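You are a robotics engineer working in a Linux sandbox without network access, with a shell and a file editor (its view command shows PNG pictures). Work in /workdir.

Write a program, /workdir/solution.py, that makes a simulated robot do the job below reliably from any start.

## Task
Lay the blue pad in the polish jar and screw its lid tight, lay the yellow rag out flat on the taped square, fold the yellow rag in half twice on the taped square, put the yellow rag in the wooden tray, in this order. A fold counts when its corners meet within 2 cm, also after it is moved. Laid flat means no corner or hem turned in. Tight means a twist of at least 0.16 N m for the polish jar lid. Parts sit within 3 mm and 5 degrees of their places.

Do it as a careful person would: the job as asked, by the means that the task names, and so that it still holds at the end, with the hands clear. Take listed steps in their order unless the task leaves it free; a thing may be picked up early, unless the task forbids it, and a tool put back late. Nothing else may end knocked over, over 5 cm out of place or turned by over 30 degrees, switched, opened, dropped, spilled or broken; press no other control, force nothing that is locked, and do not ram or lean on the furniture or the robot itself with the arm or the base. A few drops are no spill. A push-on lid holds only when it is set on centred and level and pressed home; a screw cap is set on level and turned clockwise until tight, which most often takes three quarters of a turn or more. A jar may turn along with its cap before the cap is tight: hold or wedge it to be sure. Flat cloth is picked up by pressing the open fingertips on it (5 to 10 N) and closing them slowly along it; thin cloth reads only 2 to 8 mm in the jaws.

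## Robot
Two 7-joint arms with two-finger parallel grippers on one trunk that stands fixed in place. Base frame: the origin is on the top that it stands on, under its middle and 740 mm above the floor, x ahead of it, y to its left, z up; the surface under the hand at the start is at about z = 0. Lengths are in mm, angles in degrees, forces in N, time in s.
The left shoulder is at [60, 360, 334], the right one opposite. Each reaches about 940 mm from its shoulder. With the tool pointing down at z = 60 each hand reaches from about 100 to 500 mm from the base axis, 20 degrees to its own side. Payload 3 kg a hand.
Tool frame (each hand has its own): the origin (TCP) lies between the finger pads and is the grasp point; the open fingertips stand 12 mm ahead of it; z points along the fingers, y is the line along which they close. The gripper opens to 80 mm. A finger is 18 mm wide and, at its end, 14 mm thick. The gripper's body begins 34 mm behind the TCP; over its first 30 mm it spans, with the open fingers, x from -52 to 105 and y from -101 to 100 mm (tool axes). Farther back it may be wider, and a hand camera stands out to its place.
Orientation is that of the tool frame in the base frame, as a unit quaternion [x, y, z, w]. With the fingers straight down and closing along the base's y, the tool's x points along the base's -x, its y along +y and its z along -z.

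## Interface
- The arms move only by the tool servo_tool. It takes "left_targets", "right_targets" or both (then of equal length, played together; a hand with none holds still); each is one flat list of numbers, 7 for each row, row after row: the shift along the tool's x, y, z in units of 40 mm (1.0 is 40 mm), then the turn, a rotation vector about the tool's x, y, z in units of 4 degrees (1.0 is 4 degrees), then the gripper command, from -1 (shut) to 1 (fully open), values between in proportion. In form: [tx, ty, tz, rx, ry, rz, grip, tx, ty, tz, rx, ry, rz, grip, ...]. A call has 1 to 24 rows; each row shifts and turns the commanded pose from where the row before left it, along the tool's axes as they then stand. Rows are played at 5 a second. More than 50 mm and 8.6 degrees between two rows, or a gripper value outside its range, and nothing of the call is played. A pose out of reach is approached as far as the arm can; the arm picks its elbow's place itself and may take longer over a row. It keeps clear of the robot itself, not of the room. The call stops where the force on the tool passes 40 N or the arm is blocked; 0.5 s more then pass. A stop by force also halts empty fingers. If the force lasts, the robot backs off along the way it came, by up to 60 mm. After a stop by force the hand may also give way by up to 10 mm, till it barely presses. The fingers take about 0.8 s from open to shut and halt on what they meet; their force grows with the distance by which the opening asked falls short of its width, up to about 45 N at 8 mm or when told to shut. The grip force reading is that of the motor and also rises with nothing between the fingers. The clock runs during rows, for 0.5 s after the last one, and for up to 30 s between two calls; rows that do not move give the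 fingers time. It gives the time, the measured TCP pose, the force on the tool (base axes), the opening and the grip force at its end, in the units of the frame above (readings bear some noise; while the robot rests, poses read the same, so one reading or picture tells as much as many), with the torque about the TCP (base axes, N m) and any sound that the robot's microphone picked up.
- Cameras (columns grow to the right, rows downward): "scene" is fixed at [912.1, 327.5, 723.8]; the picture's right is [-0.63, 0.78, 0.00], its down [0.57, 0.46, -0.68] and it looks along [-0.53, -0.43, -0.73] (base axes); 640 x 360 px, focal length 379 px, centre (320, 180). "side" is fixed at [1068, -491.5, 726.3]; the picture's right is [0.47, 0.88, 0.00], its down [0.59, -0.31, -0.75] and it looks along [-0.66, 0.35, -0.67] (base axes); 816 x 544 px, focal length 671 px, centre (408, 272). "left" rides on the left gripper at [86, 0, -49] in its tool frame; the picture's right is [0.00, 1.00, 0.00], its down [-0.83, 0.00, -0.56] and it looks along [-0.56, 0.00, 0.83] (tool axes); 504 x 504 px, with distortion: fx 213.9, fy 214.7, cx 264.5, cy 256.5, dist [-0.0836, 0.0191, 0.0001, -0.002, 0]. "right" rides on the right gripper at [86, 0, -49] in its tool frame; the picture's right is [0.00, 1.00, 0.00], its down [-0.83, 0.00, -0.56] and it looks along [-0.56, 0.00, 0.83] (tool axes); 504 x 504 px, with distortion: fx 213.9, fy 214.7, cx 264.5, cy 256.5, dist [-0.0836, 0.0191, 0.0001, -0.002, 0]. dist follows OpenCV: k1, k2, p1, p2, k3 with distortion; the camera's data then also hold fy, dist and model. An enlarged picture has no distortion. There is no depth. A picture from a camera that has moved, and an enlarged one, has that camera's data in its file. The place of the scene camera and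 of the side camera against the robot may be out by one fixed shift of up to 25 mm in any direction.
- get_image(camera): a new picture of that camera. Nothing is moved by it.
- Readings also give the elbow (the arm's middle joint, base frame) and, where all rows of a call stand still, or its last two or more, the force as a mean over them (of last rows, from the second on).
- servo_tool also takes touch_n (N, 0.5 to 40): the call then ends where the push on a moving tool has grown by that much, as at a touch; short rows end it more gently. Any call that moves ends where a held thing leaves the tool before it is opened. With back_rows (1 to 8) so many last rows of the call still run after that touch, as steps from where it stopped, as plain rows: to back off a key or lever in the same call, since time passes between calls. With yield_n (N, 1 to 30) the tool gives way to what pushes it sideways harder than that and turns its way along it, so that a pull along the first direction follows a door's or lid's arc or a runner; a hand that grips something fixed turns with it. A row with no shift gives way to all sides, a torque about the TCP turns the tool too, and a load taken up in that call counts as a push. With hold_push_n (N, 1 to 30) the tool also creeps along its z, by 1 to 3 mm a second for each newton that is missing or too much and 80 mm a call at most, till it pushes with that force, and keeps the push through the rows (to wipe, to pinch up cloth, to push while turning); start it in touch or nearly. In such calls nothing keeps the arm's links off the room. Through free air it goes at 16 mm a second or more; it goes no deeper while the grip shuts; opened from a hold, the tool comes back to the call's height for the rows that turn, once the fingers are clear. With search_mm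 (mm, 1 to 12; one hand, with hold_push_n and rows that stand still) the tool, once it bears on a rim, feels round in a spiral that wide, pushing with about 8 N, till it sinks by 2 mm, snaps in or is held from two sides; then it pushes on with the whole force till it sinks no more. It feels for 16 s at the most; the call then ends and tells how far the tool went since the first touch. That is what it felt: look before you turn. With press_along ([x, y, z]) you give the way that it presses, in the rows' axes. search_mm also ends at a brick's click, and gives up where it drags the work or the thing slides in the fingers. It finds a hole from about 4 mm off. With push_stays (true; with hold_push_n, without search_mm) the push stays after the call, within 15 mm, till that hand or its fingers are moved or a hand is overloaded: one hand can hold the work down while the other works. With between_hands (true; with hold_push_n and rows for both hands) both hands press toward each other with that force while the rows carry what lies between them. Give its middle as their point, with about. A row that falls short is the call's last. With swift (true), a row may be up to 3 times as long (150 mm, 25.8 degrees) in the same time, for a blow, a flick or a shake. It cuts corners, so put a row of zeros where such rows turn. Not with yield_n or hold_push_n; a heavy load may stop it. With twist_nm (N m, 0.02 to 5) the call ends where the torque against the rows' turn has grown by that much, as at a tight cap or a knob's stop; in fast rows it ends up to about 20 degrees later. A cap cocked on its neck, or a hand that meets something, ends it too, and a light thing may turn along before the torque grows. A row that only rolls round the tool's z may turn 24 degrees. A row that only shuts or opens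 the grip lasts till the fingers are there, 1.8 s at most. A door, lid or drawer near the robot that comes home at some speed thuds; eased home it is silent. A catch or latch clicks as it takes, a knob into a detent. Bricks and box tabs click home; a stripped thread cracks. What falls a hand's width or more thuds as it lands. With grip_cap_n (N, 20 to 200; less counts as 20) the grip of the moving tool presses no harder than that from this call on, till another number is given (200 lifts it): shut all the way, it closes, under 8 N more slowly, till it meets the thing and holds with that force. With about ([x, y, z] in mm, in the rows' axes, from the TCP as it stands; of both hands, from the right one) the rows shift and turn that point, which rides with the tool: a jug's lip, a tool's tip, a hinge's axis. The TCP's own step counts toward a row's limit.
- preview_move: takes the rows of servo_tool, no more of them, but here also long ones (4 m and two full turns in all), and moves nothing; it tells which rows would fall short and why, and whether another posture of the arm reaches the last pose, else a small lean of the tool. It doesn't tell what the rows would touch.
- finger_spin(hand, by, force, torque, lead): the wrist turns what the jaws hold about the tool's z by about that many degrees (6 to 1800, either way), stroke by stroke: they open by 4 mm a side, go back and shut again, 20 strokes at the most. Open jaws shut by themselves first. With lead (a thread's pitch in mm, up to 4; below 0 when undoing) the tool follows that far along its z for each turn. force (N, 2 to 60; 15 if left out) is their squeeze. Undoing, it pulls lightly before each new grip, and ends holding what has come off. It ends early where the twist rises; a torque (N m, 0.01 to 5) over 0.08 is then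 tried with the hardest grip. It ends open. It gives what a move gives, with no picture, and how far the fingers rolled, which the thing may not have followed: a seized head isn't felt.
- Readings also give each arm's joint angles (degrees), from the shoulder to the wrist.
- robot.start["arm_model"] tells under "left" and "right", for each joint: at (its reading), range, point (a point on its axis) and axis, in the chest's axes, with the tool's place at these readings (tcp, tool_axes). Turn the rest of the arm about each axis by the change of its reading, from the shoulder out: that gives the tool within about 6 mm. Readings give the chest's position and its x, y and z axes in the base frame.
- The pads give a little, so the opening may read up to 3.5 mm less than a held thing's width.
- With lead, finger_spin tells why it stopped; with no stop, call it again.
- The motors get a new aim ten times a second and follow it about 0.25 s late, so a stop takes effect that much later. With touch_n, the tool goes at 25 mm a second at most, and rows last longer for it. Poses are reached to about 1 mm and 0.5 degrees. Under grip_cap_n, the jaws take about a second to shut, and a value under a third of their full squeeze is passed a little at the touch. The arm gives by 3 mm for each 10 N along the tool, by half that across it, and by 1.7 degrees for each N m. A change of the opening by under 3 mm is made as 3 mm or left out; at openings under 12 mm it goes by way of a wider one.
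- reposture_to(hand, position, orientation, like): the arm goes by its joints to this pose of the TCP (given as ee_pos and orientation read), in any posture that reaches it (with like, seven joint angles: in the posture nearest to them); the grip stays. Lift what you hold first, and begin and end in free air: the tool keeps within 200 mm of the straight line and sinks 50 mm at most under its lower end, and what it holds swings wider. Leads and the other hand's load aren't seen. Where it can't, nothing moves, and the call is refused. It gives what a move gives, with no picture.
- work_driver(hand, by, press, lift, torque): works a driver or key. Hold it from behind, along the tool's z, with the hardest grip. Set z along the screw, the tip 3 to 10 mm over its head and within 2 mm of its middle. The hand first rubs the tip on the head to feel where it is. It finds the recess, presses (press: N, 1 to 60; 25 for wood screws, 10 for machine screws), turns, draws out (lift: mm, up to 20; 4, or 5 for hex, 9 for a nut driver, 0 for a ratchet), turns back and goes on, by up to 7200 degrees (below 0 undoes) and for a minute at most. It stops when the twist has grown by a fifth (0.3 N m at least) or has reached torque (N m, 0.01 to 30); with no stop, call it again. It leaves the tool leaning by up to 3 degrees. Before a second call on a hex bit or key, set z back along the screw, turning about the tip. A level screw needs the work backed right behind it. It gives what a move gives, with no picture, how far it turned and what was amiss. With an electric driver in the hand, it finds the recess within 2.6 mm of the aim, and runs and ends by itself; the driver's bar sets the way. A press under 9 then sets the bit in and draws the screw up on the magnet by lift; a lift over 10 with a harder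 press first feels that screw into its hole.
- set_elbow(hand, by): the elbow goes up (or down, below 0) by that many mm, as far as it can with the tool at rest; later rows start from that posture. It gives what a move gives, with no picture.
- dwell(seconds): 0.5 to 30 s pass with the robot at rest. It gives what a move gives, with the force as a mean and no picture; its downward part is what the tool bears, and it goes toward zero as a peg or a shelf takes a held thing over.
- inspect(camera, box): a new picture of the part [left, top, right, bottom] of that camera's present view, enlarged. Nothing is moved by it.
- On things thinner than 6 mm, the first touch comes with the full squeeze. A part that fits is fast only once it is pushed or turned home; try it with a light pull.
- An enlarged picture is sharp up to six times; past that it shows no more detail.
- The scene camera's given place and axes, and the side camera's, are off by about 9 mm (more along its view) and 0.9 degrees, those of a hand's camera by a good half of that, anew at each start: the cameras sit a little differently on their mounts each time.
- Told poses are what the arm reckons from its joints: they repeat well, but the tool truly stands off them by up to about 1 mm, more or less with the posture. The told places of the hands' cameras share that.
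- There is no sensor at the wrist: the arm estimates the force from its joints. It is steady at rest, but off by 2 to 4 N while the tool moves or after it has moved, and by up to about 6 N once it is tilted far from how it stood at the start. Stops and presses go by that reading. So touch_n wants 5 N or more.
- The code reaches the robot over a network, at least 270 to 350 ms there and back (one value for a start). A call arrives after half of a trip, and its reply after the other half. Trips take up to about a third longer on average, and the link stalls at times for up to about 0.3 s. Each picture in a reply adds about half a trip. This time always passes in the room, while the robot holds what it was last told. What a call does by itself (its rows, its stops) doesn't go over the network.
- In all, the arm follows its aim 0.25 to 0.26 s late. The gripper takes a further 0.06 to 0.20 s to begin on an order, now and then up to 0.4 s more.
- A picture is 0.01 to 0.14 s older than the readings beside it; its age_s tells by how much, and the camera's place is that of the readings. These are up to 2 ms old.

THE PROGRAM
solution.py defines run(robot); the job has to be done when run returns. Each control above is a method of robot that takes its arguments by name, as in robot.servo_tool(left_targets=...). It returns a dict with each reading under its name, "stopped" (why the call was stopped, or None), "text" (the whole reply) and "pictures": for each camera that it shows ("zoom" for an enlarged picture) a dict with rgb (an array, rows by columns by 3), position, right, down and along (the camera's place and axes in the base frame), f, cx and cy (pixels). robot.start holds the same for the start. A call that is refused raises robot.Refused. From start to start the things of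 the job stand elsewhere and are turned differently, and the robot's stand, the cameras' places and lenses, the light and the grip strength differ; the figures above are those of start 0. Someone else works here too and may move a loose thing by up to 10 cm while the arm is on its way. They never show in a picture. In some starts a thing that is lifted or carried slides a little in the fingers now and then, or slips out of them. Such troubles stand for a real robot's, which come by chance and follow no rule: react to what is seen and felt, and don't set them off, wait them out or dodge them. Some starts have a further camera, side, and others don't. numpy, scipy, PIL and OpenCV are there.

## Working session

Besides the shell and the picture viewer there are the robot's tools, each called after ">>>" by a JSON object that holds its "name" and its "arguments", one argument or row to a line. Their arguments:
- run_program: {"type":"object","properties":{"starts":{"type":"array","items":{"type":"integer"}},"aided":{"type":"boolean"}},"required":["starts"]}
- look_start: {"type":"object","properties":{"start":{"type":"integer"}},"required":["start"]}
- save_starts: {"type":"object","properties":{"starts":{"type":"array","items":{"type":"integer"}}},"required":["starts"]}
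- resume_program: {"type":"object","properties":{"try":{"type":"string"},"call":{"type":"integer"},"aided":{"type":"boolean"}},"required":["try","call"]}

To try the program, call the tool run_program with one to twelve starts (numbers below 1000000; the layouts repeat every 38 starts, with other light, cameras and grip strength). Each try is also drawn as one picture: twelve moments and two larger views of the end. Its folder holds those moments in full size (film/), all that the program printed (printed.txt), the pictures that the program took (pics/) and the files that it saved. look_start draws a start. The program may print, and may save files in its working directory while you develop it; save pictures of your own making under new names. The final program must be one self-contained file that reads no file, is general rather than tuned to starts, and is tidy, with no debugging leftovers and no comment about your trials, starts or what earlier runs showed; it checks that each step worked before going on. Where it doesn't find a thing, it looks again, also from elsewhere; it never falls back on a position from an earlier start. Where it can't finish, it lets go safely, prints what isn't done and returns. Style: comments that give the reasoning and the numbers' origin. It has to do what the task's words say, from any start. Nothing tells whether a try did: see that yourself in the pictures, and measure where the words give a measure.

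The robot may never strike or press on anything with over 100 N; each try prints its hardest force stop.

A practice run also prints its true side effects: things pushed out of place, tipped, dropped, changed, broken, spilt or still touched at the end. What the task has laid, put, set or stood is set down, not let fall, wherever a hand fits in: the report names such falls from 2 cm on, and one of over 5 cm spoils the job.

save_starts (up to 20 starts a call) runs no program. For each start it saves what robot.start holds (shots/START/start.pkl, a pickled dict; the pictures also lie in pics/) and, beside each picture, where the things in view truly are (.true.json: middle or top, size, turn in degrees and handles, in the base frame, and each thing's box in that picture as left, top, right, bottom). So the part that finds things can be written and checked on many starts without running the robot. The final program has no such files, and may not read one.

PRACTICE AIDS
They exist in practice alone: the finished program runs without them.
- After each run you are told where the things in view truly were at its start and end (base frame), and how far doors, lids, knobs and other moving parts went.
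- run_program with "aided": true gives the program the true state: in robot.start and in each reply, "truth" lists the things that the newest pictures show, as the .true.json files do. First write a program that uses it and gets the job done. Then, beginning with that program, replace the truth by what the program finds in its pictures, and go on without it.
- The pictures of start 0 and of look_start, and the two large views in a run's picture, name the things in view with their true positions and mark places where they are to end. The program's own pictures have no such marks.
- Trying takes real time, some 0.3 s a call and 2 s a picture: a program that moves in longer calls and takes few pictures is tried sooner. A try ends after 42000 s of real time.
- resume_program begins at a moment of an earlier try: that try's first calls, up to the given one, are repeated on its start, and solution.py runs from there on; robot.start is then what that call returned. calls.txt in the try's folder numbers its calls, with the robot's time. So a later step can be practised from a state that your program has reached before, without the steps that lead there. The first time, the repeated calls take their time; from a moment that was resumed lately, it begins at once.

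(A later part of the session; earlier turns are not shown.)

```bash
cd /workdir; ls; ls src; cat b.sh; wc -l src/*.py solution.py
```

```text
b.sh
build.sh
cams.py
devlib.py
lg.sh
mock.py
mont.py
old
pics
pm.py
runs
shots
solution.py
src
start0
strip.py
summ.py
t_cal.py
t_rag.py
vis.py
zm.sh
const.py
core0.py
dev.py
dev2.py
e1.py
e10.py
e12.py
e13.py
e14.py
e15.py
e16.py
e17.py
e18.py
e19.py
e2.py
e3.py
e4.py
e5.py
e6.py
e7.py
e7a.py
e8.py
e9.py
eyes.py
geo.py
head.py
m10.py
m11.py
m12.py
m13.py
m14.py
m15.py
m16.py
m17.py
m18.py
m19.py
m20.py
m21.py
m22.py
m23.py
m24.py
m25.py
m26.py
rag.py
ragsee.py
rig.py
tape.py
view.py
#!/bin/bash
# b.sh part... : dev build with the common parts
cd /workdir; F=""; for n in head const geo view tape rig eyes ragsee rag dev dev2 "$@"; do F="$F src/$n.py"; done; cat $F > solution.py; python mock.py ${M:-0}; tail -${T:-3} /tmp/mock_start${M:-0}/log.txt | cut -c1-170
     5 src/const.py
    76 src/core0.py
    18 src/dev.py
    46 src/dev2.py
    22 src/e1.py
    54 src/e10.py
    43 src/e12.py
    28 src/e13.py
    57 src/e14.py
    37 src/e15.py
    44 src/e16.py
    59 src/e17.py
    34 src/e18.py
    22 src/e19.py
    18 src/e2.py
    32 src/e3.py
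    16 src/e4.py
    52 src/e5.py
    49 src/e6.py
    90 src/e7.py
    14 src/e7a.py
    16 src/e8.py
    89 src/e9.py
    40 src/eyes.py
    62 src/geo.py
     9 src/head.py
    44 src/m10.py
    82 src/m11.py
    46 src/m12.py
    34 src/m13.py
    26 src/m14.py
    21 src/m15.py
    22 src/m16.py
    25 src/m17.py
     8 src/m18.py
    10 src/m19.py
     8 src/m20.py
    10 src/m21.py
    12 src/m22.py
     8 src/m23.py
     9 src/m24.py
    10 src/m25.py
    17 src/m26.py
   213 src/rag.py
    83 src/ragsee.py
   114 src/rig.py
   116 src/tape.py
    67 src/view.py
   790 solution.py
  2807 total
```

```bash
cd /workdir/src; cat head.py const.py geo.py view.py rig.py
```

```text
import itertools
import re

import cv2
import numpy as np
from scipy import ndimage
from scipy.optimize import least_squares
from scipy.spatial.transform import Rotation as Rot


# Sizes in mm, measured in pictures of the things.
RAG_SIDES = (376, 332)
TRAY_SIDE, TRAY_RIM = 240, 40

HANDS = ("left", "right")
UP = np.array([0.0, 0.0, 1.0])


def heading(degrees):
    """Unit vectors on the table for these angles from the x axis."""
    radians = np.radians(degrees)
    return np.stack([np.cos(radians), np.sin(radians)], -1)


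def bearing(vector):
    return float(np.degrees(np.arctan2(vector[1], vector[0])))


def wrap(degrees, middle=0.0):
    return (degrees - middle + 180) % 360 - 180 + middle


def length(vector):
    return float(np.linalg.norm(vector))


def unit(vector):
    return np.asarray(vector, float) / max(length(vector), 1e-9)


def at(xy, z):
    return np.array([xy[0], xy[1], z], float)


def turn(axis, degrees):
    return Rot.from_rotvec(unit(axis) * degrees, degrees=True).as_matrix()


def halfway(a, b):
    return a @ Rot.from_rotvec(Rot.from_matrix(a.T @ b).as_rotvec() / 2).as_matrix()


def down(yaw, pitch=0.0):
    """The tool pointing down, with its camera on the side opposite to `yaw` and the jaws
    closing across it. A pitch above 0 tips the fingers toward the camera's side."""
    return turn(UP, yaw) @ turn((0, 1, 0), pitch) @ np.diag([-1.0, 1.0, -1.0])


def across(vector):
    """The vector turned a quarter turn to the left."""
    return np.array([-vector[1], vector[0]])


class Frame:
    """A frame on the bench top, given by its place and yaw in the base frame."""

    def __init__(self, origin=(0, 0), yaw=0.0):
        self.origin, self.yaw = at(origin, 0), yaw

    def axes(self, axes):
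        return turn(UP, -self.yaw) @ np.asarray(axes, float)

    def point(self, point):
        return self.axes(np.asarray(point, float) - self.origin)


class View:
    """One picture with its camera. `mount` (3 angles in degrees, 3 shifts in mm, in
    the camera's axes) corrects the told pose for the way the camera really sits."""

    def __init__(self, picture, mount=None, frame=Frame()):
        self.rgb = np.asarray(picture["rgb"], np.float32)
        self.told_axes = frame.axes(np.column_stack([picture[k] for k in ("right", "down", "along")]))
        self.told_pos = frame.point(picture["position"])
        self.focal = np.array([picture["f"], picture.get("fy", picture["f"])], float)
        self.centre = np.array([picture["cx"], picture["cy"]], float)
        self.dist = np.array(picture.get("dist", np.zeros(5)), float)
        self.remount(np.zeros(6) if mount is None else mount)

    def remount(self, mount):
        self.axes = self.told_axes @ Rot.from_rotvec(mount[:3], degrees=True).as_matrix()
        self.pos = self.told_pos + self.told_axes @ mount[3:]

    def project(self, points):
        local = (np.asarray(points, float) - self.pos) @ self.axes
        depth = np.maximum(local[..., 2], 1e-3)
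        x, y = local[..., 0] / depth, local[..., 1] / depth
        k1, k2, p1, p2, k3 = self.dist
        r2 = np.minimum(x * x + y * y, 6.0)  # the lens model holds only inside the picture
        k = 1 + k1 * r2 + k2 * r2 ** 2 + k3 * r2 ** 3
        bent = np.stack([x * k + 2 * p1 * x * y + p2 * (r2 + 2 * x * x),
                         y * k + p1 * (r2 + 2 * y * y) + 2 * p2 * x * y], -1)
        return np.clip(bent * self.focal + self.centre, -1e4, 1e4)

    def flat_pixels(self, pixels):
        """Pixels as directions [x, y, 1] in the camera's axes."""
        bent = ((np.asarray(pixels, float) - self.centre) / self.focal).reshape(-1, 1, 2)
        flat = cv2.undistortPointsIter(bent, np.eye(3), self.dist, None, None,
                                       (cv2.TERM_CRITERIA_COUNT, 30, 0)).reshape(-1, 2)
        return np.column_stack([flat, np.ones(len(flat))])

    def on_plane(self, flat, z=0.0):
        rays = flat @ self.axes.T
        return self.pos + rays * ((z - self.pos[2]) / rays[:, 2:])

    def sample(self, points, image=None):
        """Colours at points of the room (rows x columns x 3); 0 outside the picture."""
        pixels = self.project(points).astype(np.float32)
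        return cv2.remap(self.rgb if image is None else image, pixels[..., 0], pixels[..., 1],
                         cv2.INTER_LINEAR)

    def plan(self, grid, z=0.0, image=None):
        """The picture as seen from straight above, on a Grid at height z."""
        return self.sample(grid.points(z), image)


class Grid:
    """A raster on the table: rows run along x, columns along y."""

    def __init__(self, centre, half, step=1.0):
        self.step = step
        self.origin = np.asarray(centre, float)[:2] - half
        self.shape = tuple(np.broadcast_to(np.round(2 * np.asarray(half) / step), 2).astype(int))

    def points(self, z=0.0):
        cells = np.stack(np.indices(self.shape), -1)
        return np.concatenate([self.place(cells), np.full(self.shape + (1,), z)], -1)

    def place(self, cells):
        return self.origin + np.asarray(cells, float) * self.step

    def cell(self, xy):
        return (np.asarray(xy, float)[..., :2] - self.origin) / self.step
# Joint 7 gives each hand about 330 degrees of yaw over the bench; these are the middles.
YAW_MIDDLE = {"left": -100.0, "right": 52.0}
# Distances from the shoulder at which the elbow is folded right in, and nearly straight.
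NEAREST, FARTHEST = 270, 790


class Rig:
    """The two arms, moved by goals in the base frame. A goal is (position, axes, opening);
    what is None or left out stays. Rows count from the pose last asked for, not from the
    measured one, so that pose is tracked here."""

    def __init__(self, robot):
        self.robot, self.now, self.frame = robot, robot.start, Frame()
        self.opening = {hand: self.width(hand) for hand in HANDS}
        self.aim = {}
        self.sync()

    def work_in(self, frame):
        """From now on, poses count in this frame instead of the base frame."""
        self.frame = frame
        self.aim = {hand: (frame.point(pos), frame.axes(axes)) for hand, (pos, axes) in self.aim.items()}

    def pos(self, hand):
        return self.frame.point(self.now[hand + "_ee_pos"])

    def axes(self, hand):
        return self.frame.axes(Rot.from_quat(self.now[hand + "_orientation"]).as_matrix())

    def reaches(self, hand, xy):
        """Whether the hand gets down to the top here while it points straight down."""
        shoulder = self.frame.point([60, 360 if hand == "left" else -360, 0])
        return NEAREST < length(xy - shoulder[:2]) < FARTHEST

    def width(self, hand):
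        return float(self.now[hand + "_width"])

    def force(self, hand):
        return self.frame.axes(self.now[hand + "_force"])

    def sync(self, hands=HANDS):
        for hand in hands:
            self.aim[hand] = (self.pos(hand), self.axes(hand))

    @staticmethod
    def split(hand, axes):
        """An orientation as a yaw within the hand's range and a lean (rotation vector)."""
        yaw = wrap(bearing((axes[1, 1], -axes[0, 1])), YAW_MIDDLE[hand])
        return yaw, Rot.from_matrix(down(yaw).T @ axes).as_rotvec(degrees=True)

    def yaw(self, hand):
        return self.split(hand, self.aim[hand][1])[0]

    def play(self, paths, **options):
        """Plays poses (position, axes, opening), one a row. False if cut short."""
        first = 0
        while first < len(next(iter(paths.values()))):
            targets = {}
            for hand, path in paths.items():
                rows = []
                for pos, axes, opening in path[first:first + 24]:
                    last_pos, last_axes = self.aim[hand]
                    rows += [*(last_axes.T @ (pos - last_pos) / 40),
                             *(Rot.from_matrix(last_axes.T @ axes).as_rotvec(degrees=True) / 4),
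                             np.clip(opening / 40 - 1, -1, 1)]
                    self.aim[hand], self.opening[hand] = (pos, axes), opening
                targets[hand + "_targets"] = [float(x) for x in rows]
            self.now = self.robot.servo_tool(**targets, **options)
            stop = self.now["stopped"] or ""
            if not stop and "out of reach" not in self.now["text"]:
                first += 24
                continue
            self.sync(paths)
            row = re.search(r"row (\d+)", stop)
            if row:
                first += int(row.group(1)) - 1
                self.opening.update({hand: path[first][2] for hand, path in paths.items()})
            if not row or "left the tool" not in stop:
                return False
            # Cloth that shifts in the jaws also sets this stop off, so the move is finished
            # (by a half step, as the arm lags) and the caller checks what is still held.
            paths = {hand: [((self.aim[hand][0] + path[first][0]) / 2,
                             halfway(self.aim[hand][1], path[first][1]), path[first][2])] + path[first:]
                     for hand, path in paths.items()}
            first = 0
        return True

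    def follow(self, legs, **options):
        """Straight legs in one go. A leg maps hands to goals, and may give "step" (mm a
        row) and "rest" (rows of standing still at its end)."""
        hands = [hand for hand in HANDS if any(hand in leg for leg in legs)]
        last = {hand: (*self.aim[hand], self.opening[hand]) for hand in hands}
        paths = {hand: [] for hand in hands}
        for leg in legs:
            count, ends = 1, {}
            for hand in hands:
                goal = (*leg.get(hand, ()), None, None, None)
                pos, axes, opening = (old if new is None else new for old, new in zip(last[hand], goal))
                a, b = (np.r_[p, np.hstack(self.split(hand, r))] for p, r in (last[hand][:2], (pos, axes)))
                ends[hand] = (a, b, opening)
                # A row may be 50 mm and 8.6 degrees long.
                count = max(count, int(np.ceil(length(b[:3] - a[:3]) / leg.get("step", 45) - 1e-6)),
                            int(np.ceil(length(b[3:] - a[3:]) / 7.5)))
            for hand, (a, b, opening) in ends.items():
                for share in np.minimum(np.arange(1, count + leg.get("rest", 0) + 1) / count, 1):
                    x = a + (b - a) * share
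                    axes = down(x[3]) @ Rot.from_rotvec(x[4:], degrees=True).as_matrix()
                    paths[hand].append((x[:3], axes, opening))
                last[hand] = paths[hand][-1]
        return self.play(paths, **options)

    def move(self, **leg):
        return self.follow([leg])
```

```bash
cd /workdir/src; cat eyes.py ragsee.py rag.py dev.py dev2.py m26.py
```

```text
class Eyes:
    """The hand cameras. They sit up to 2 cm off their told places, so they are first fitted
    on the tape; the fixed cameras are too far off and too often hidden to be of use."""

    # Poses (position, yaw, pitch) that show the tape from different sides and heights.
    SURVEY = ({"left": ((520, 100, 300), -20, 25), "right": ((470, -200, 300), 0, 25)},
              {"left": ((460, 60, 220), -90, 10), "right": ((480, -220, 220), 80, 10)},
              {"left": ((450, 70, 300), -160, 20), "right": ((430, -260, 300), 150, 20)})

    def __init__(self, rig):
        self.rig = rig
        views = {hand: [View(rig.robot.start["pictures"][hand])] for hand in HANDS}
        for poses in self.SURVEY:
            rig.move(**{hand: (np.array(p, float), down(yaw, pitch), 80)
                        for hand, (p, yaw, pitch) in poses.items()})
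            for hand in HANDS:
                views[hand].append(View(rig.robot.get_image(camera=hand)["pictures"][hand]))
        self.white = {hand: np.median([table_colour(v) for v in views[hand]], axis=0).astype(np.float32)
                      for hand in HANDS}
        for hand in HANDS:
            for view in views[hand]:
                view.rgb /= self.white[hand]
        square = find_square(views["left"] + views["right"])
        self.mounts, self.square, errors = calibrate(views, square)
        self.survey = views
        rig.work_in(Frame(self.square.centre, self.square.yaw))

    def view(self, hand, box=None):
        if box is None:
            reply = self.rig.robot.get_image(camera=hand)
            picture = reply["pictures"][hand]
        else:
            reply = self.rig.robot.inspect(camera=hand, box=[int(x) for x in box])
            picture = reply["pictures"]["zoom"]
        self.reply = reply
        view = View(picture, self.mounts[hand], self.rig.frame)
        view.rgb /= self.white[hand]
        return view


def yellowness(colours):
    """The rag reads 0.13; the top, the tape, the wood and the green board read about 0."""
    red, green, blue = np.moveaxis(colours, -1, 0)
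    return np.minimum(2 * green - red - blue, (red - blue) / 2) / (red + green + blue + 15)


def woodiness(colours):
    """1 for the tray's brown, 0 for the grey top, the tape and the rag."""
    return np.clip((-blueness(colours) - 0.08) / 0.08, 0, 1) * (yellowness(colours) < 0.06)


class Outline:
    """The rag's outline in a picture from above, on a grid of 1 mm."""

    def __init__(self, view, grid, z=2.0):
        yellow = cv2.GaussianBlur(yellowness(view.plan(grid, z)), (0, 0), 1.0)
        # The edge lies at about half the rag's value; the core keeps stray specks out.
        core = ndimage.binary_opening(yellow > 0.075, iterations=2)
        mask = (yellow > 0.055) & ndimage.binary_dilation(core, iterations=12)
        contours, _ = cv2.findContours(mask.astype(np.uint8), cv2.RETR_EXTERNAL, cv2.CHAIN_APPROX_NONE)
        contour = max(contours, key=cv2.contourArea, default=np.zeros((1, 1, 2), np.int32))
        self.mask = cv2.drawContours(np.zeros(grid.shape, np.uint8), [contour], 0, 1, -1)
        self.grid, self.points = grid, grid.place(contour[:, 0, ::-1])
        self.area = float(self.mask.sum())
        self.centre = grid.place(np.argwhere(self.mask).mean(axis=0))
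        self.yaw = wrap(4 * cv2.minAreaRect(self.points.astype(np.float32))[2]) / 4
        # Counter-clockwise: far left, near left, near right, far right.
        diagonals = heading(self.yaw + np.array([45, 135, 225, 315]))
        self.corners = self.points[(self.points @ diagonals.T).argmax(axis=0)]
        # Sides 0 to 3 (left, near, right, far) each run from the corner of that number.
        self.sides = np.linalg.norm(np.roll(self.corners, -1, axis=0) - self.corners, axis=1)

    def depths(self, a, b, half):
        """How far the edge lies inside the line from a to b, within `half` of its middle."""
        along = unit(b - a)
        offsets = self.points - (a + b) / 2
        depth = offsets[np.abs(offsets @ along) < half] @ across(along)
        return np.r_[depth[np.abs(depth) < 70], 0]

    def bulge(self, side):
        """How far a side strays from straight."""
        a, b = self.corners[side], self.corners[(side + 1) % 4]
        return float(np.abs(self.depths(a, b, 0.4 * self.sides[side])).max())

    def middle(self, side, inset=0.0):
        """The middle of a side, moved in by `inset`, and the way inward."""
        a, b = self.corners[side], self.corners[(side + 1) % 4]
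        inward = across(unit(b - a))
        return (a + b) / 2 + (np.median(self.depths(a, b, 25)) + inset) * inward, inward

    def tips(self):
        """Where the outline comes to a point: (place, way inward, angle). The angle is the
        share of a disc around the point that the rag covers."""
        radius = 30
        offsets = np.indices((2 * radius + 1,) * 2) - radius
        disc = (np.hypot(*offsets) <= radius).astype(np.float32)
        rows, columns = np.round(self.grid.cell(self.points)).astype(int).T
        cover, x, y = (cv2.filter2D(self.mask.astype(np.float32), -1, kernel)[rows, columns]
                       for kernel in (disc, *(disc * offsets).astype(np.float32)))
        angles = 360 * cover / disc.sum()
        found = []
        for i in np.argsort(angles):
            if angles[i] < 150 and all(length(self.points[i] - tip[0]) > 40 for tip in found):
                found.append((self.points[i], unit([x[i], y[i]]), float(angles[i])))
        return found


def find_tray(view, around):
    """(middle, yaw, fit) of the tray's rim: the square with wood just inside its edge and
    none just outside. The fit is 1 when that holds all round."""
    grid = Grid(around, 360, 2)
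    wood = woodiness(view.plan(grid, TRAY_RIM)).astype(np.float32)
    offsets = np.moveaxis(np.indices((141, 141)) - 70, 0, -1) * grid.step
    best = (-1.0, None, None)
    for yaw in np.arange(-45, 45, 1.5):
        out = np.abs(offsets @ heading([yaw, yaw + 90]).T).max(axis=-1) - TRAY_SIDE / 2
        inside, outside = (out > -10) & (out < 0), (out > 0) & (out < 10)
        fit = cv2.filter2D(wood, -1, (inside / inside.sum() - outside / outside.sum()).astype(np.float32))
        if fit.max() > best[0]:
            best = (float(fit.max()), grid.place(np.unravel_index(fit.argmax(), fit.shape)), float(yaw))
    return best[1], best[2], best[0]


class Rag:
    """Flattening, folding and putting away, in the frame of the taped square."""

    HELD = 1.5  # empty jaws read 0, the thinnest tuft about 2 mm

    def __init__(self, rig, eyes):
        self.rig, self.eyes = rig, eyes
        self.length, self.width = RAG_SIDES  # along x and y, as it lies

    def look(self, z=2.0):
        self.rig.move(right=(np.array([0.0, 30, 340]), down(90, 30), 80),
                      left=(np.array([-60.0, 360, 300]), down(-60), 80))
        outline = Outline(self.eyes.view("right"), Grid((0, -20), 320), z)
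        seen(self, outline)  #dev
        return outline

    def holds(self, *hands):
        return all(self.rig.width(hand) > self.HELD for hand in hands)

    def pinch(self, grips, z, creep=None):
        """Sets the open fingers down and closes them slowly. `grips` maps hands to (place,
        yaw, opening). The hands move by `creep` while they close."""
        rig = self.rig
        widest = max(opening for _, _, opening in grips.values())
        creep = np.zeros(2) if creep is None else creep

        def leg(height, limit=80, **options):
            return dict({hand: (at(xy + creep * (1 - min(limit / opening, 1)), height), down(yaw),
                                min(limit, opening)) for hand, (xy, yaw, opening) in grips.items()}, **options)

        for attempt in range(3):
            # A row that also moves lasts 0.2 s, so a slight bob sets the closing speed.
            closing = [leg(z + 0.15 * (-1) ** i, limit) for i, limit in enumerate([*np.arange(widest - 8, 11, -8), 0])]
            if rig.follow([leg(26, step=20, rest=3 * (attempt > 0)), leg(19, step=4), leg(z, step=1, rest=1), *closing]):
                return True
            z += 0.8
        return False

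    def pick(self, grips, z):
        """Pinches, and again a little deeper with any hand that comes up empty."""
        rig = self.rig
        rig.move(**{hand: (at(xy, 110), down(yaw), opening) for hand, (xy, yaw, opening) in grips.items()})
        rig.move(**{hand: (at(xy, 60),) for hand, (xy, _, _) in grips.items()})
        for attempt in range(3):
            self.pinch(grips, z - 0.8 * attempt)
            rig.follow([dict({hand: (at(xy, 19.5), None, 0) for hand, (xy, _, _) in grips.items()}, step=2.5)])
            print("   pick", *["%s w%.1f" % (h[0], rig.width(h)) for h in grips])  #dev
            grips = {hand: grip for hand, grip in grips.items() if not self.holds(hand)}
            if not grips:
                return True
        return False

    def let_go(self, opening=50):
        rig = self.rig
        rig.follow([dict({hand: (None, None, opening) for hand in HANDS}, rest=2),
                    {hand: (rig.aim[hand][0] + [0, 0, 90],) for hand in HANDS}])

    def best_tips(self, outline):
        """The two tips that most likely are neighbouring corners, as grips for both hands."""
        best = (np.inf, None)
        tips = outline.tips()
        print("  tips", [(t[0].astype(int).tolist(), int(bearing(t[1])), int(t[2])) for t in tips])  #dev
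        for left, right in itertools.permutations(tips, 2):
            grips = {hand: (tip + 17 * inward, wrap(bearing(inward), YAW_MIDDLE[hand]), 70)
                     for hand, (tip, inward, _) in zip(HANDS, (left, right))}
            apart = grips["left"][0] - grips["right"][0]
            if apart[1] < 140 or length(apart) < 190 or not all(
                    self.rig.reaches(hand, xy) and abs(yaw - YAW_MIDDLE[hand]) < 160
                    for hand, (xy, yaw, _) in grips.items()):
                continue
            span = length(left[0] - right[0])
            cost = max(left[2], 90) + max(right[2], 90) - 0.3 * min(span, min(RAG_SIDES))
            if (outline.centre - left[0]) @ across(right[0] - left[0]) < 0:
                cost += 40
            if np.abs(outline.depths(left[0], right[0], 0.4 * span)).max() < 20:
                cost -= 80 * any(abs(span - side) < 15 for side in RAG_SIDES)
            if cost < best[0]:
                best = (cost, grips)
        return best[1]

    def spread(self, outline):
        rig = self.rig
        grips = self.best_tips(outline)
        print("  grips", [(g[0].astype(int).tolist(), int(g[1])) for g in grips.values()])  #dev
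        if not self.pick(grips, 12.8):
            return self.let_go()
        half = min(length(grips["left"][0] - grips["right"][0]), 280) / 2

        def leg(x, z, lean=0, pitch=0, **options):
            return dict({hand: (np.array([x, side * half, z]), turn((0, 1, 0), -lean) @ down(-45 * side, pitch))
                         for hand, side in zip(HANDS, (1, -1))}, **options)

        rig.follow([dict({hand: (rig.aim[hand][0] + [0, 0, 50],) for hand in HANDS}, step=25),
                    leg(120, 370, step=35, rest=1)])
        half = 190
        rig.follow([leg(120, 370, step=2)], touch_n=8)
        half = length(rig.pos("left") - rig.pos("right")) / 2 - VAR["slack"]
        print("  taut", round(2 * half + 2 * VAR["slack"]), rig.force("left"), rig.force("right"), rig.width("left"), rig.width("right"))  #dev
        zr = VAR["zr"]; xr = -176 + 0.6 * (zr - 15)
        rig.follow([leg(120, 370), leg(270, 370, 25, step=30, rest=2), leg(270, 300, 25, step=25, rest=1),
                    leg(160, 290, step=25), leg(xr + 22, zr + 20, 0, 28, step=30), leg(xr, zr, 0, 28, step=10)])
        print("  laid", rig.width("left"), rig.width("right"))  #dev
        self.let_go(60)

    def smooth(self, outline):
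        """Presses on the two near corners and draws them to their places."""
        def leg(corners, z, **options):
            return dict({hand: (at(xy + [19, -22 * side], z), down(0, 22), 0)
                         for hand, side, xy in zip(HANDS, (1, -1), corners)}, **options)

        now = outline.corners[1:3]
        goal = np.array([[-self.length / 2, side * (self.width / 2 + 3)] for side in (1, -1)])
        self.rig.follow([leg(now, 110), leg(now, 60), leg(now, 26, step=15), leg(now, 19, step=4),
                         leg(now, 14.5, step=1.5), leg(goal, 14.5, step=5, rest=1), leg(goal, 22, step=4),
                         leg(goal, 110)])

    def fold_first(self, outline):
        rig = self.rig
        grips = {hand: (xy, bearing(inward), VAR["w1"])
                 for hand, (xy, inward) in zip(HANDS, (outline.middle(1, 14), outline.middle(3, 14)))}
        if not self.pick(grips, 11.6):
            return self.let_go()
        half = length(grips["left"][0] - grips["right"][0]) / 2
        hang = self.width / 2 + 2

        def leg(y, z, **options):
            return dict(left=(np.array([-half, y, z]), down(0)), right=(np.array([half, y, z]), down(180)), **options)

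        end = hang - 118
        rig.follow([dict({hand: (at(xy, hang + 32),) for hand, (xy, _, _) in grips.items()}, step=25),
                    leg(0, hang + 32, step=25), leg(-92, hang + 20, step=30, rest=3)])
        truth(self, "hang1")  #dev
        rig.follow([leg(-180, hang + 12, step=48), leg(-145, hang - 21, step=49), leg(-100, hang - 40, step=49),
                    leg(end - 25, 30, step=25), leg(end, 22, step=12)])
        rig.follow([dict({hand: (None, None, 36) for hand in HANDS}, rest=1), leg(end, 77, step=20), leg(end, 130)])

    def fold_second(self, outline):
        rig = self.rig
        crease, _ = outline.middle(0, VAR["inset"])
        hem, way = outline.middle(2, 21)
        yaw = bearing(way)
        print("  crease", crease, "hem", hem, "yaw %.1f" % yaw, formula(self))  #dev
        rig.move(right=(at(hem - way * 60, 130), down(yaw), 44), left=(at(crease + way * 60, 130), down(yaw + 180), 56))
        rig.move(right=(at(hem, 85),), left=(at(crease, 60),))
        self.pinch({"left": (crease, yaw + 180, 56)}, 12.2)
        out = ["wc%.1f" % rig.width("left")]  #dev

        def pull(by, z, opening=None, **options):
            return dict(left=(at(crease + way * by, 44),), right=(at(hem + way * (by + 2), z), None, opening), **options)

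        d = VAR["pull"]
        rig.follow([pull(0, 85, step=8), pull(8, 85, step=8, rest=1)])
        out.append(gather(self, "seed w%.1f" % rig.width("left"), way))  #dev
        rig.follow([pull(8, 25, step=15), pull(d, 25, step=6, rest=1)])
        out.append(gather(self, "guide", way))  #dev
        rig.follow([pull(d + 2, 25, 32), pull(d + 4, 25, 20), pull(d + 6, 25, 0), dict(rest=3)])
        out.append(gather(self, "w%.1f" % rig.width("right"), way))  #dev
        print("  G", " | ".join(out))  #dev
        if not self.holds(*HANDS):
            return self.let_go()
        crease, hem = crease + way * (d + 6), hem + way * (d + 6)
        half, hang = length(crease - hem) / 2, self.length / 2 - 21

        def leg(x, z, roll=0, **options):
            lean, deeper = turn((0, 1, 0), roll), np.array([12, 0, 0] if roll else [0, 0, 12])
            return dict(left=(np.array([x, 30 + half, z]), lean @ down(-90)),
                        right=(np.array([x, 30 - half, z]) - deeper, lean @ down(90)), **options)

        rig.follow([dict(left=(at(crease, 55),), right=(at(hem, 43),), step=10, rest=1),
                    dict(left=(at(crease, hang + 35),), right=(at(hem, hang + 23),), step=25),
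                    leg(-47, hang + 50, step=25, rest=3)])
        truth(self, "hang2")  #dev
        rig.follow([leg(-135, hang + 28, step=48), leg(-100, hang - 5, step=49), leg(-55, hang - 26, step=49),
                    leg(hang - 103, 40.5, 30, step=25), leg(hang - 75, 32.5, 30, step=12)])
        rig.follow([dict({hand: (None, None, 30) for hand in HANDS}, rest=1), leg(hang - 40, 62.5, 30, step=15),
                    leg(hang - 40, 130, 30)])

    def put_away(self):
        rig = self.rig
        outline = self.look(6.0)
        rig.move(right=(np.array([30.0, -300, 340]),))
        tray, yaw, fit = find_tray(self.eyes.view("right"), (30, -350))
        print("  tray", tray, yaw, "%.2f" % fit, true_tray(self))  #dev
        way = heading(yaw - 90)
        closeup(self, outline.corners[2])  #dev
        edge, inward = outline.middle(3)
        inset = VAR["ins"]
        opening = inset + 16
        spot = edge + inward * (inset - opening / 2)
        rig.move(right=(at(spot, 90), down(bearing(inward) - 90), opening))
        self.pinch({"right": (spot, bearing(inward) - 90, opening)}, 14.3, inward * (opening / 2 - 2))
        start = rig.aim["right"][0][:2]
        rig.move(right=(at(start, 30),), step=6)
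        truth(self, "P3 w%.1f" % rig.width("right"), -inward)  #dev
        curve = np.array([start, start + heading(-60) * 100, tray - way * 280, tray - way * 150])
        tail, legs, high = start + inward * 130, [], VAR["zt"]
        for s in np.linspace(0, 1, 17)[1:]:
            xy = np.array([(1 - s) ** 3, 3 * s * (1 - s) ** 2, 3 * s * s * (1 - s), s ** 3]) @ curve
            tail = xy - unit(xy - tail) * 130
            legs.append(dict(right=(at(xy, 30 + (high - 30) * max(0, 2 * s - 1)), down(bearing(xy - tail) + 90))))

        def leg(d, z, opening=None, **options):
            return dict(right=(at(tray + way * d, z), down(yaw), opening), **options)

        end = 110 - 0.7 * inset
        rig.follow(legs + [leg(-72, high, step=18), leg(8, (high + 45) / 2, step=18), leg(end - 12, 44, step=18),
                           leg(end, 32, step=8)])
        rig.follow([leg(end - 3, 32, 22, rest=1), leg(end + 6, 72, step=12)])
        rig.move(right=(at(tray + [0, 30], 300), down(60, 30), 80))
        truth(self, "TRAY", way, tray)  #dev
        o = Outline(self.eyes.view("right"), Grid(tray, 200), 10); closeup(self, o.corners[1], 6, -45)  #dev


import builtins, os
def start_no(): return int(os.getcwd().split('start')[-1].split('_')[0])
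_log=open('log.txt','a')
def print(*a):
    builtins.print(*a,file=_log,flush=True)
def rag(r):
    t=[t for t in r.get('truth',[]) if t['name']=='yellow rag']
    return t[0] if t else None
def ragp(r):
    t=rag(r)
    return f"RAG {[[int(x) for x in c] for c in t['own_corners']]} open {t['lies_open']} top {t['top_z']}" if t else 'RAG none'

_play=Rig.play
def _logged(self,paths,**o):
    ok=_play(self,paths,**o)
    if not ok: print('    cut',int(self.now['time']),(self.now['stopped'] or 'reach')[:110])
    return ok
Rig.play=_logged
np.set_printoptions(precision=0, suppress=True, linewidth=200)
VAR={}
def lst(a): return str(np.round(a).astype(int).tolist()).replace(' ','')
def TC(job,fresh=True,cam='right'):
    r=job.rig.robot.get_image(camera=cam) if fresh else job.eyes.reply
    t=rag(r)
    if not t and fresh: t=rag(job.rig.robot.get_image(camera='scene'))
    return (np.array([job.rig.frame.point(c) for c in t['own_corners']]),t) if t else (None,None)
def offs(C,u):
    v=across(u); D=(C[:,:2]-C[1,:2])@np.array([u,v]).T
    return 'u'+lst(D[:,0])+' v'+lst(D[:,1])+' max %d'%max(length(a-b) for a in C for b in C)
def describe(C,t,u=np.array([1.,0])):
    d=lambda i,j:length(C[i]-C[j]); big=max(d(i,j) for i in range(4) for j in range(4))
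    if big<110: return offs(C,u)+' z'+lst(C[:,2])+' top %d'%t['top_z']
    if max(d(0,1),d(2,3))<80: return 'half far'+lst((C[0]-C[1])[:2])+' near'+lst((C[3]-C[2])[:2])+' z'+lst(C[:,2])+' top %d'%t['top_z']
    return lst(C)+' sides'+lst([d(1,2),d(2,3),d(3,0),d(0,1)])+' top %d open %.2f'%(t['top_z'],t['lies_open'])
def seen(job,o):
    C,t=TC(job,False); job.C=C
    print('SEEN t%d'%job.rig.now['time'],lst(o.corners),'sides',lst(o.sides),'bulge',lst([o.bulge(i) for i in range(4)]),'A%.1f'%(o.area/1e3))
    if t: print('  true',describe(C,t))
def truth(job,tag,u=np.array([1.,0]),o=None):
    C,t=TC(job)
    if t: print('  '+tag,describe(C,t,u),lst([(C[1,:2]-o)@u,(C[1,:2]-o)@across(u)]) if o is not None else '')
def formula(job):
    C=job.C
    if C is None: return ''
    C=C[:,:2]; u=unit(C[0]+C[1]-C[2]-C[3]); return 'formula'+lst(C.mean(0)+across(u)*156.5)+lst(C.mean(0)+across(u)*17.5)
def gather(job,tag,v):
    K,t=TC(job); u=-across(v)
    if not t: return tag
    return '%s %d/%d f%d n%d sk%d'%(tag,376-length(K[0]-K[3]),372-length(K[1]-K[2]),(K[1]-K[0])[:2]@u,(K[3]-K[2])[:2]@u,(K[2]+K[3]-K[0]-K[1])[:2]@v/2)
def true_tray(job):
    T=[x for x in job.eyes.reply.get('truth',[]) if x['name']=='wooden tray']
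    return (lst(job.rig.frame.point(T[0].get('top') or T[0]['centre'])[:2]),T[0]['yaw']-90) if T else ''
def closeup(job,c,z0=0,yaw=45):
    import json
    job.rig.move(right=(at(c,130),down(yaw,-10),80)); job.rig.move(right=(at(c,65+z0*3),down(yaw,-10),80))
    V=job.eyes.view('right'); p=V.project(at(c,4+z0)+at(heading(yaw),0)*10)
    V=job.eyes.view('right',np.clip([p[0]-85,p[1]-85,p[0]+85,p[1]+85],0,503)); C,t=TC(job,False)
    G=Grid(c,70,.25); n=len([f for f in os.listdir('.') if f.startswith('close')])
    np.savez_compressed('close%d.npz'%n,img=V.plan(G,4+z0).clip(0,255).astype('u1'),C=C if t else 0,c=c,cam=V.pos,z=4+z0)
    job.rig.move(right=(at(c,130),))
def run(robot):
    try: main(robot)
    except Exception:
        import traceback; print(traceback.format_exc())
STARTS=[0,1,2,3,4,5,6,7,8,9,11,12]
def main(robot):
    k=STARTS.index(start_no())
    VAR.update(zr=(28,45,60)[k%3],slack=(2,6)[k//6],w1=(56,52)[k%2],inset=(9,7)[k//2%2],pull=(32,36)[k//3%2],ins=(28,33)[k//4%2],zt=80)
    print('VAR',*['%s=%s'%x for x in VAR.items()])
    g=Rig(robot); e=Eyes(g); r=Rag(g,e)
    r.spread(r.look(10)); o=r.look()
    for i in range(2):
        err=np.abs(o.sides-[376,332,376,332])
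        if err.max()<8 and max(o.bulge(j) for j in range(4))<10: break
        if err[3]<12 and o.area>105e3: print('smooth'); r.smooth(o)
        else: print('again'); r.spread(o)
        o=r.look()
    if o.area<112e3: return
    r.fold_first(o); o=r.look(4)
    if o.area>68e3 and 'mock' not in os.getcwd(): return
    r.fold_second(o); r.put_away()
```

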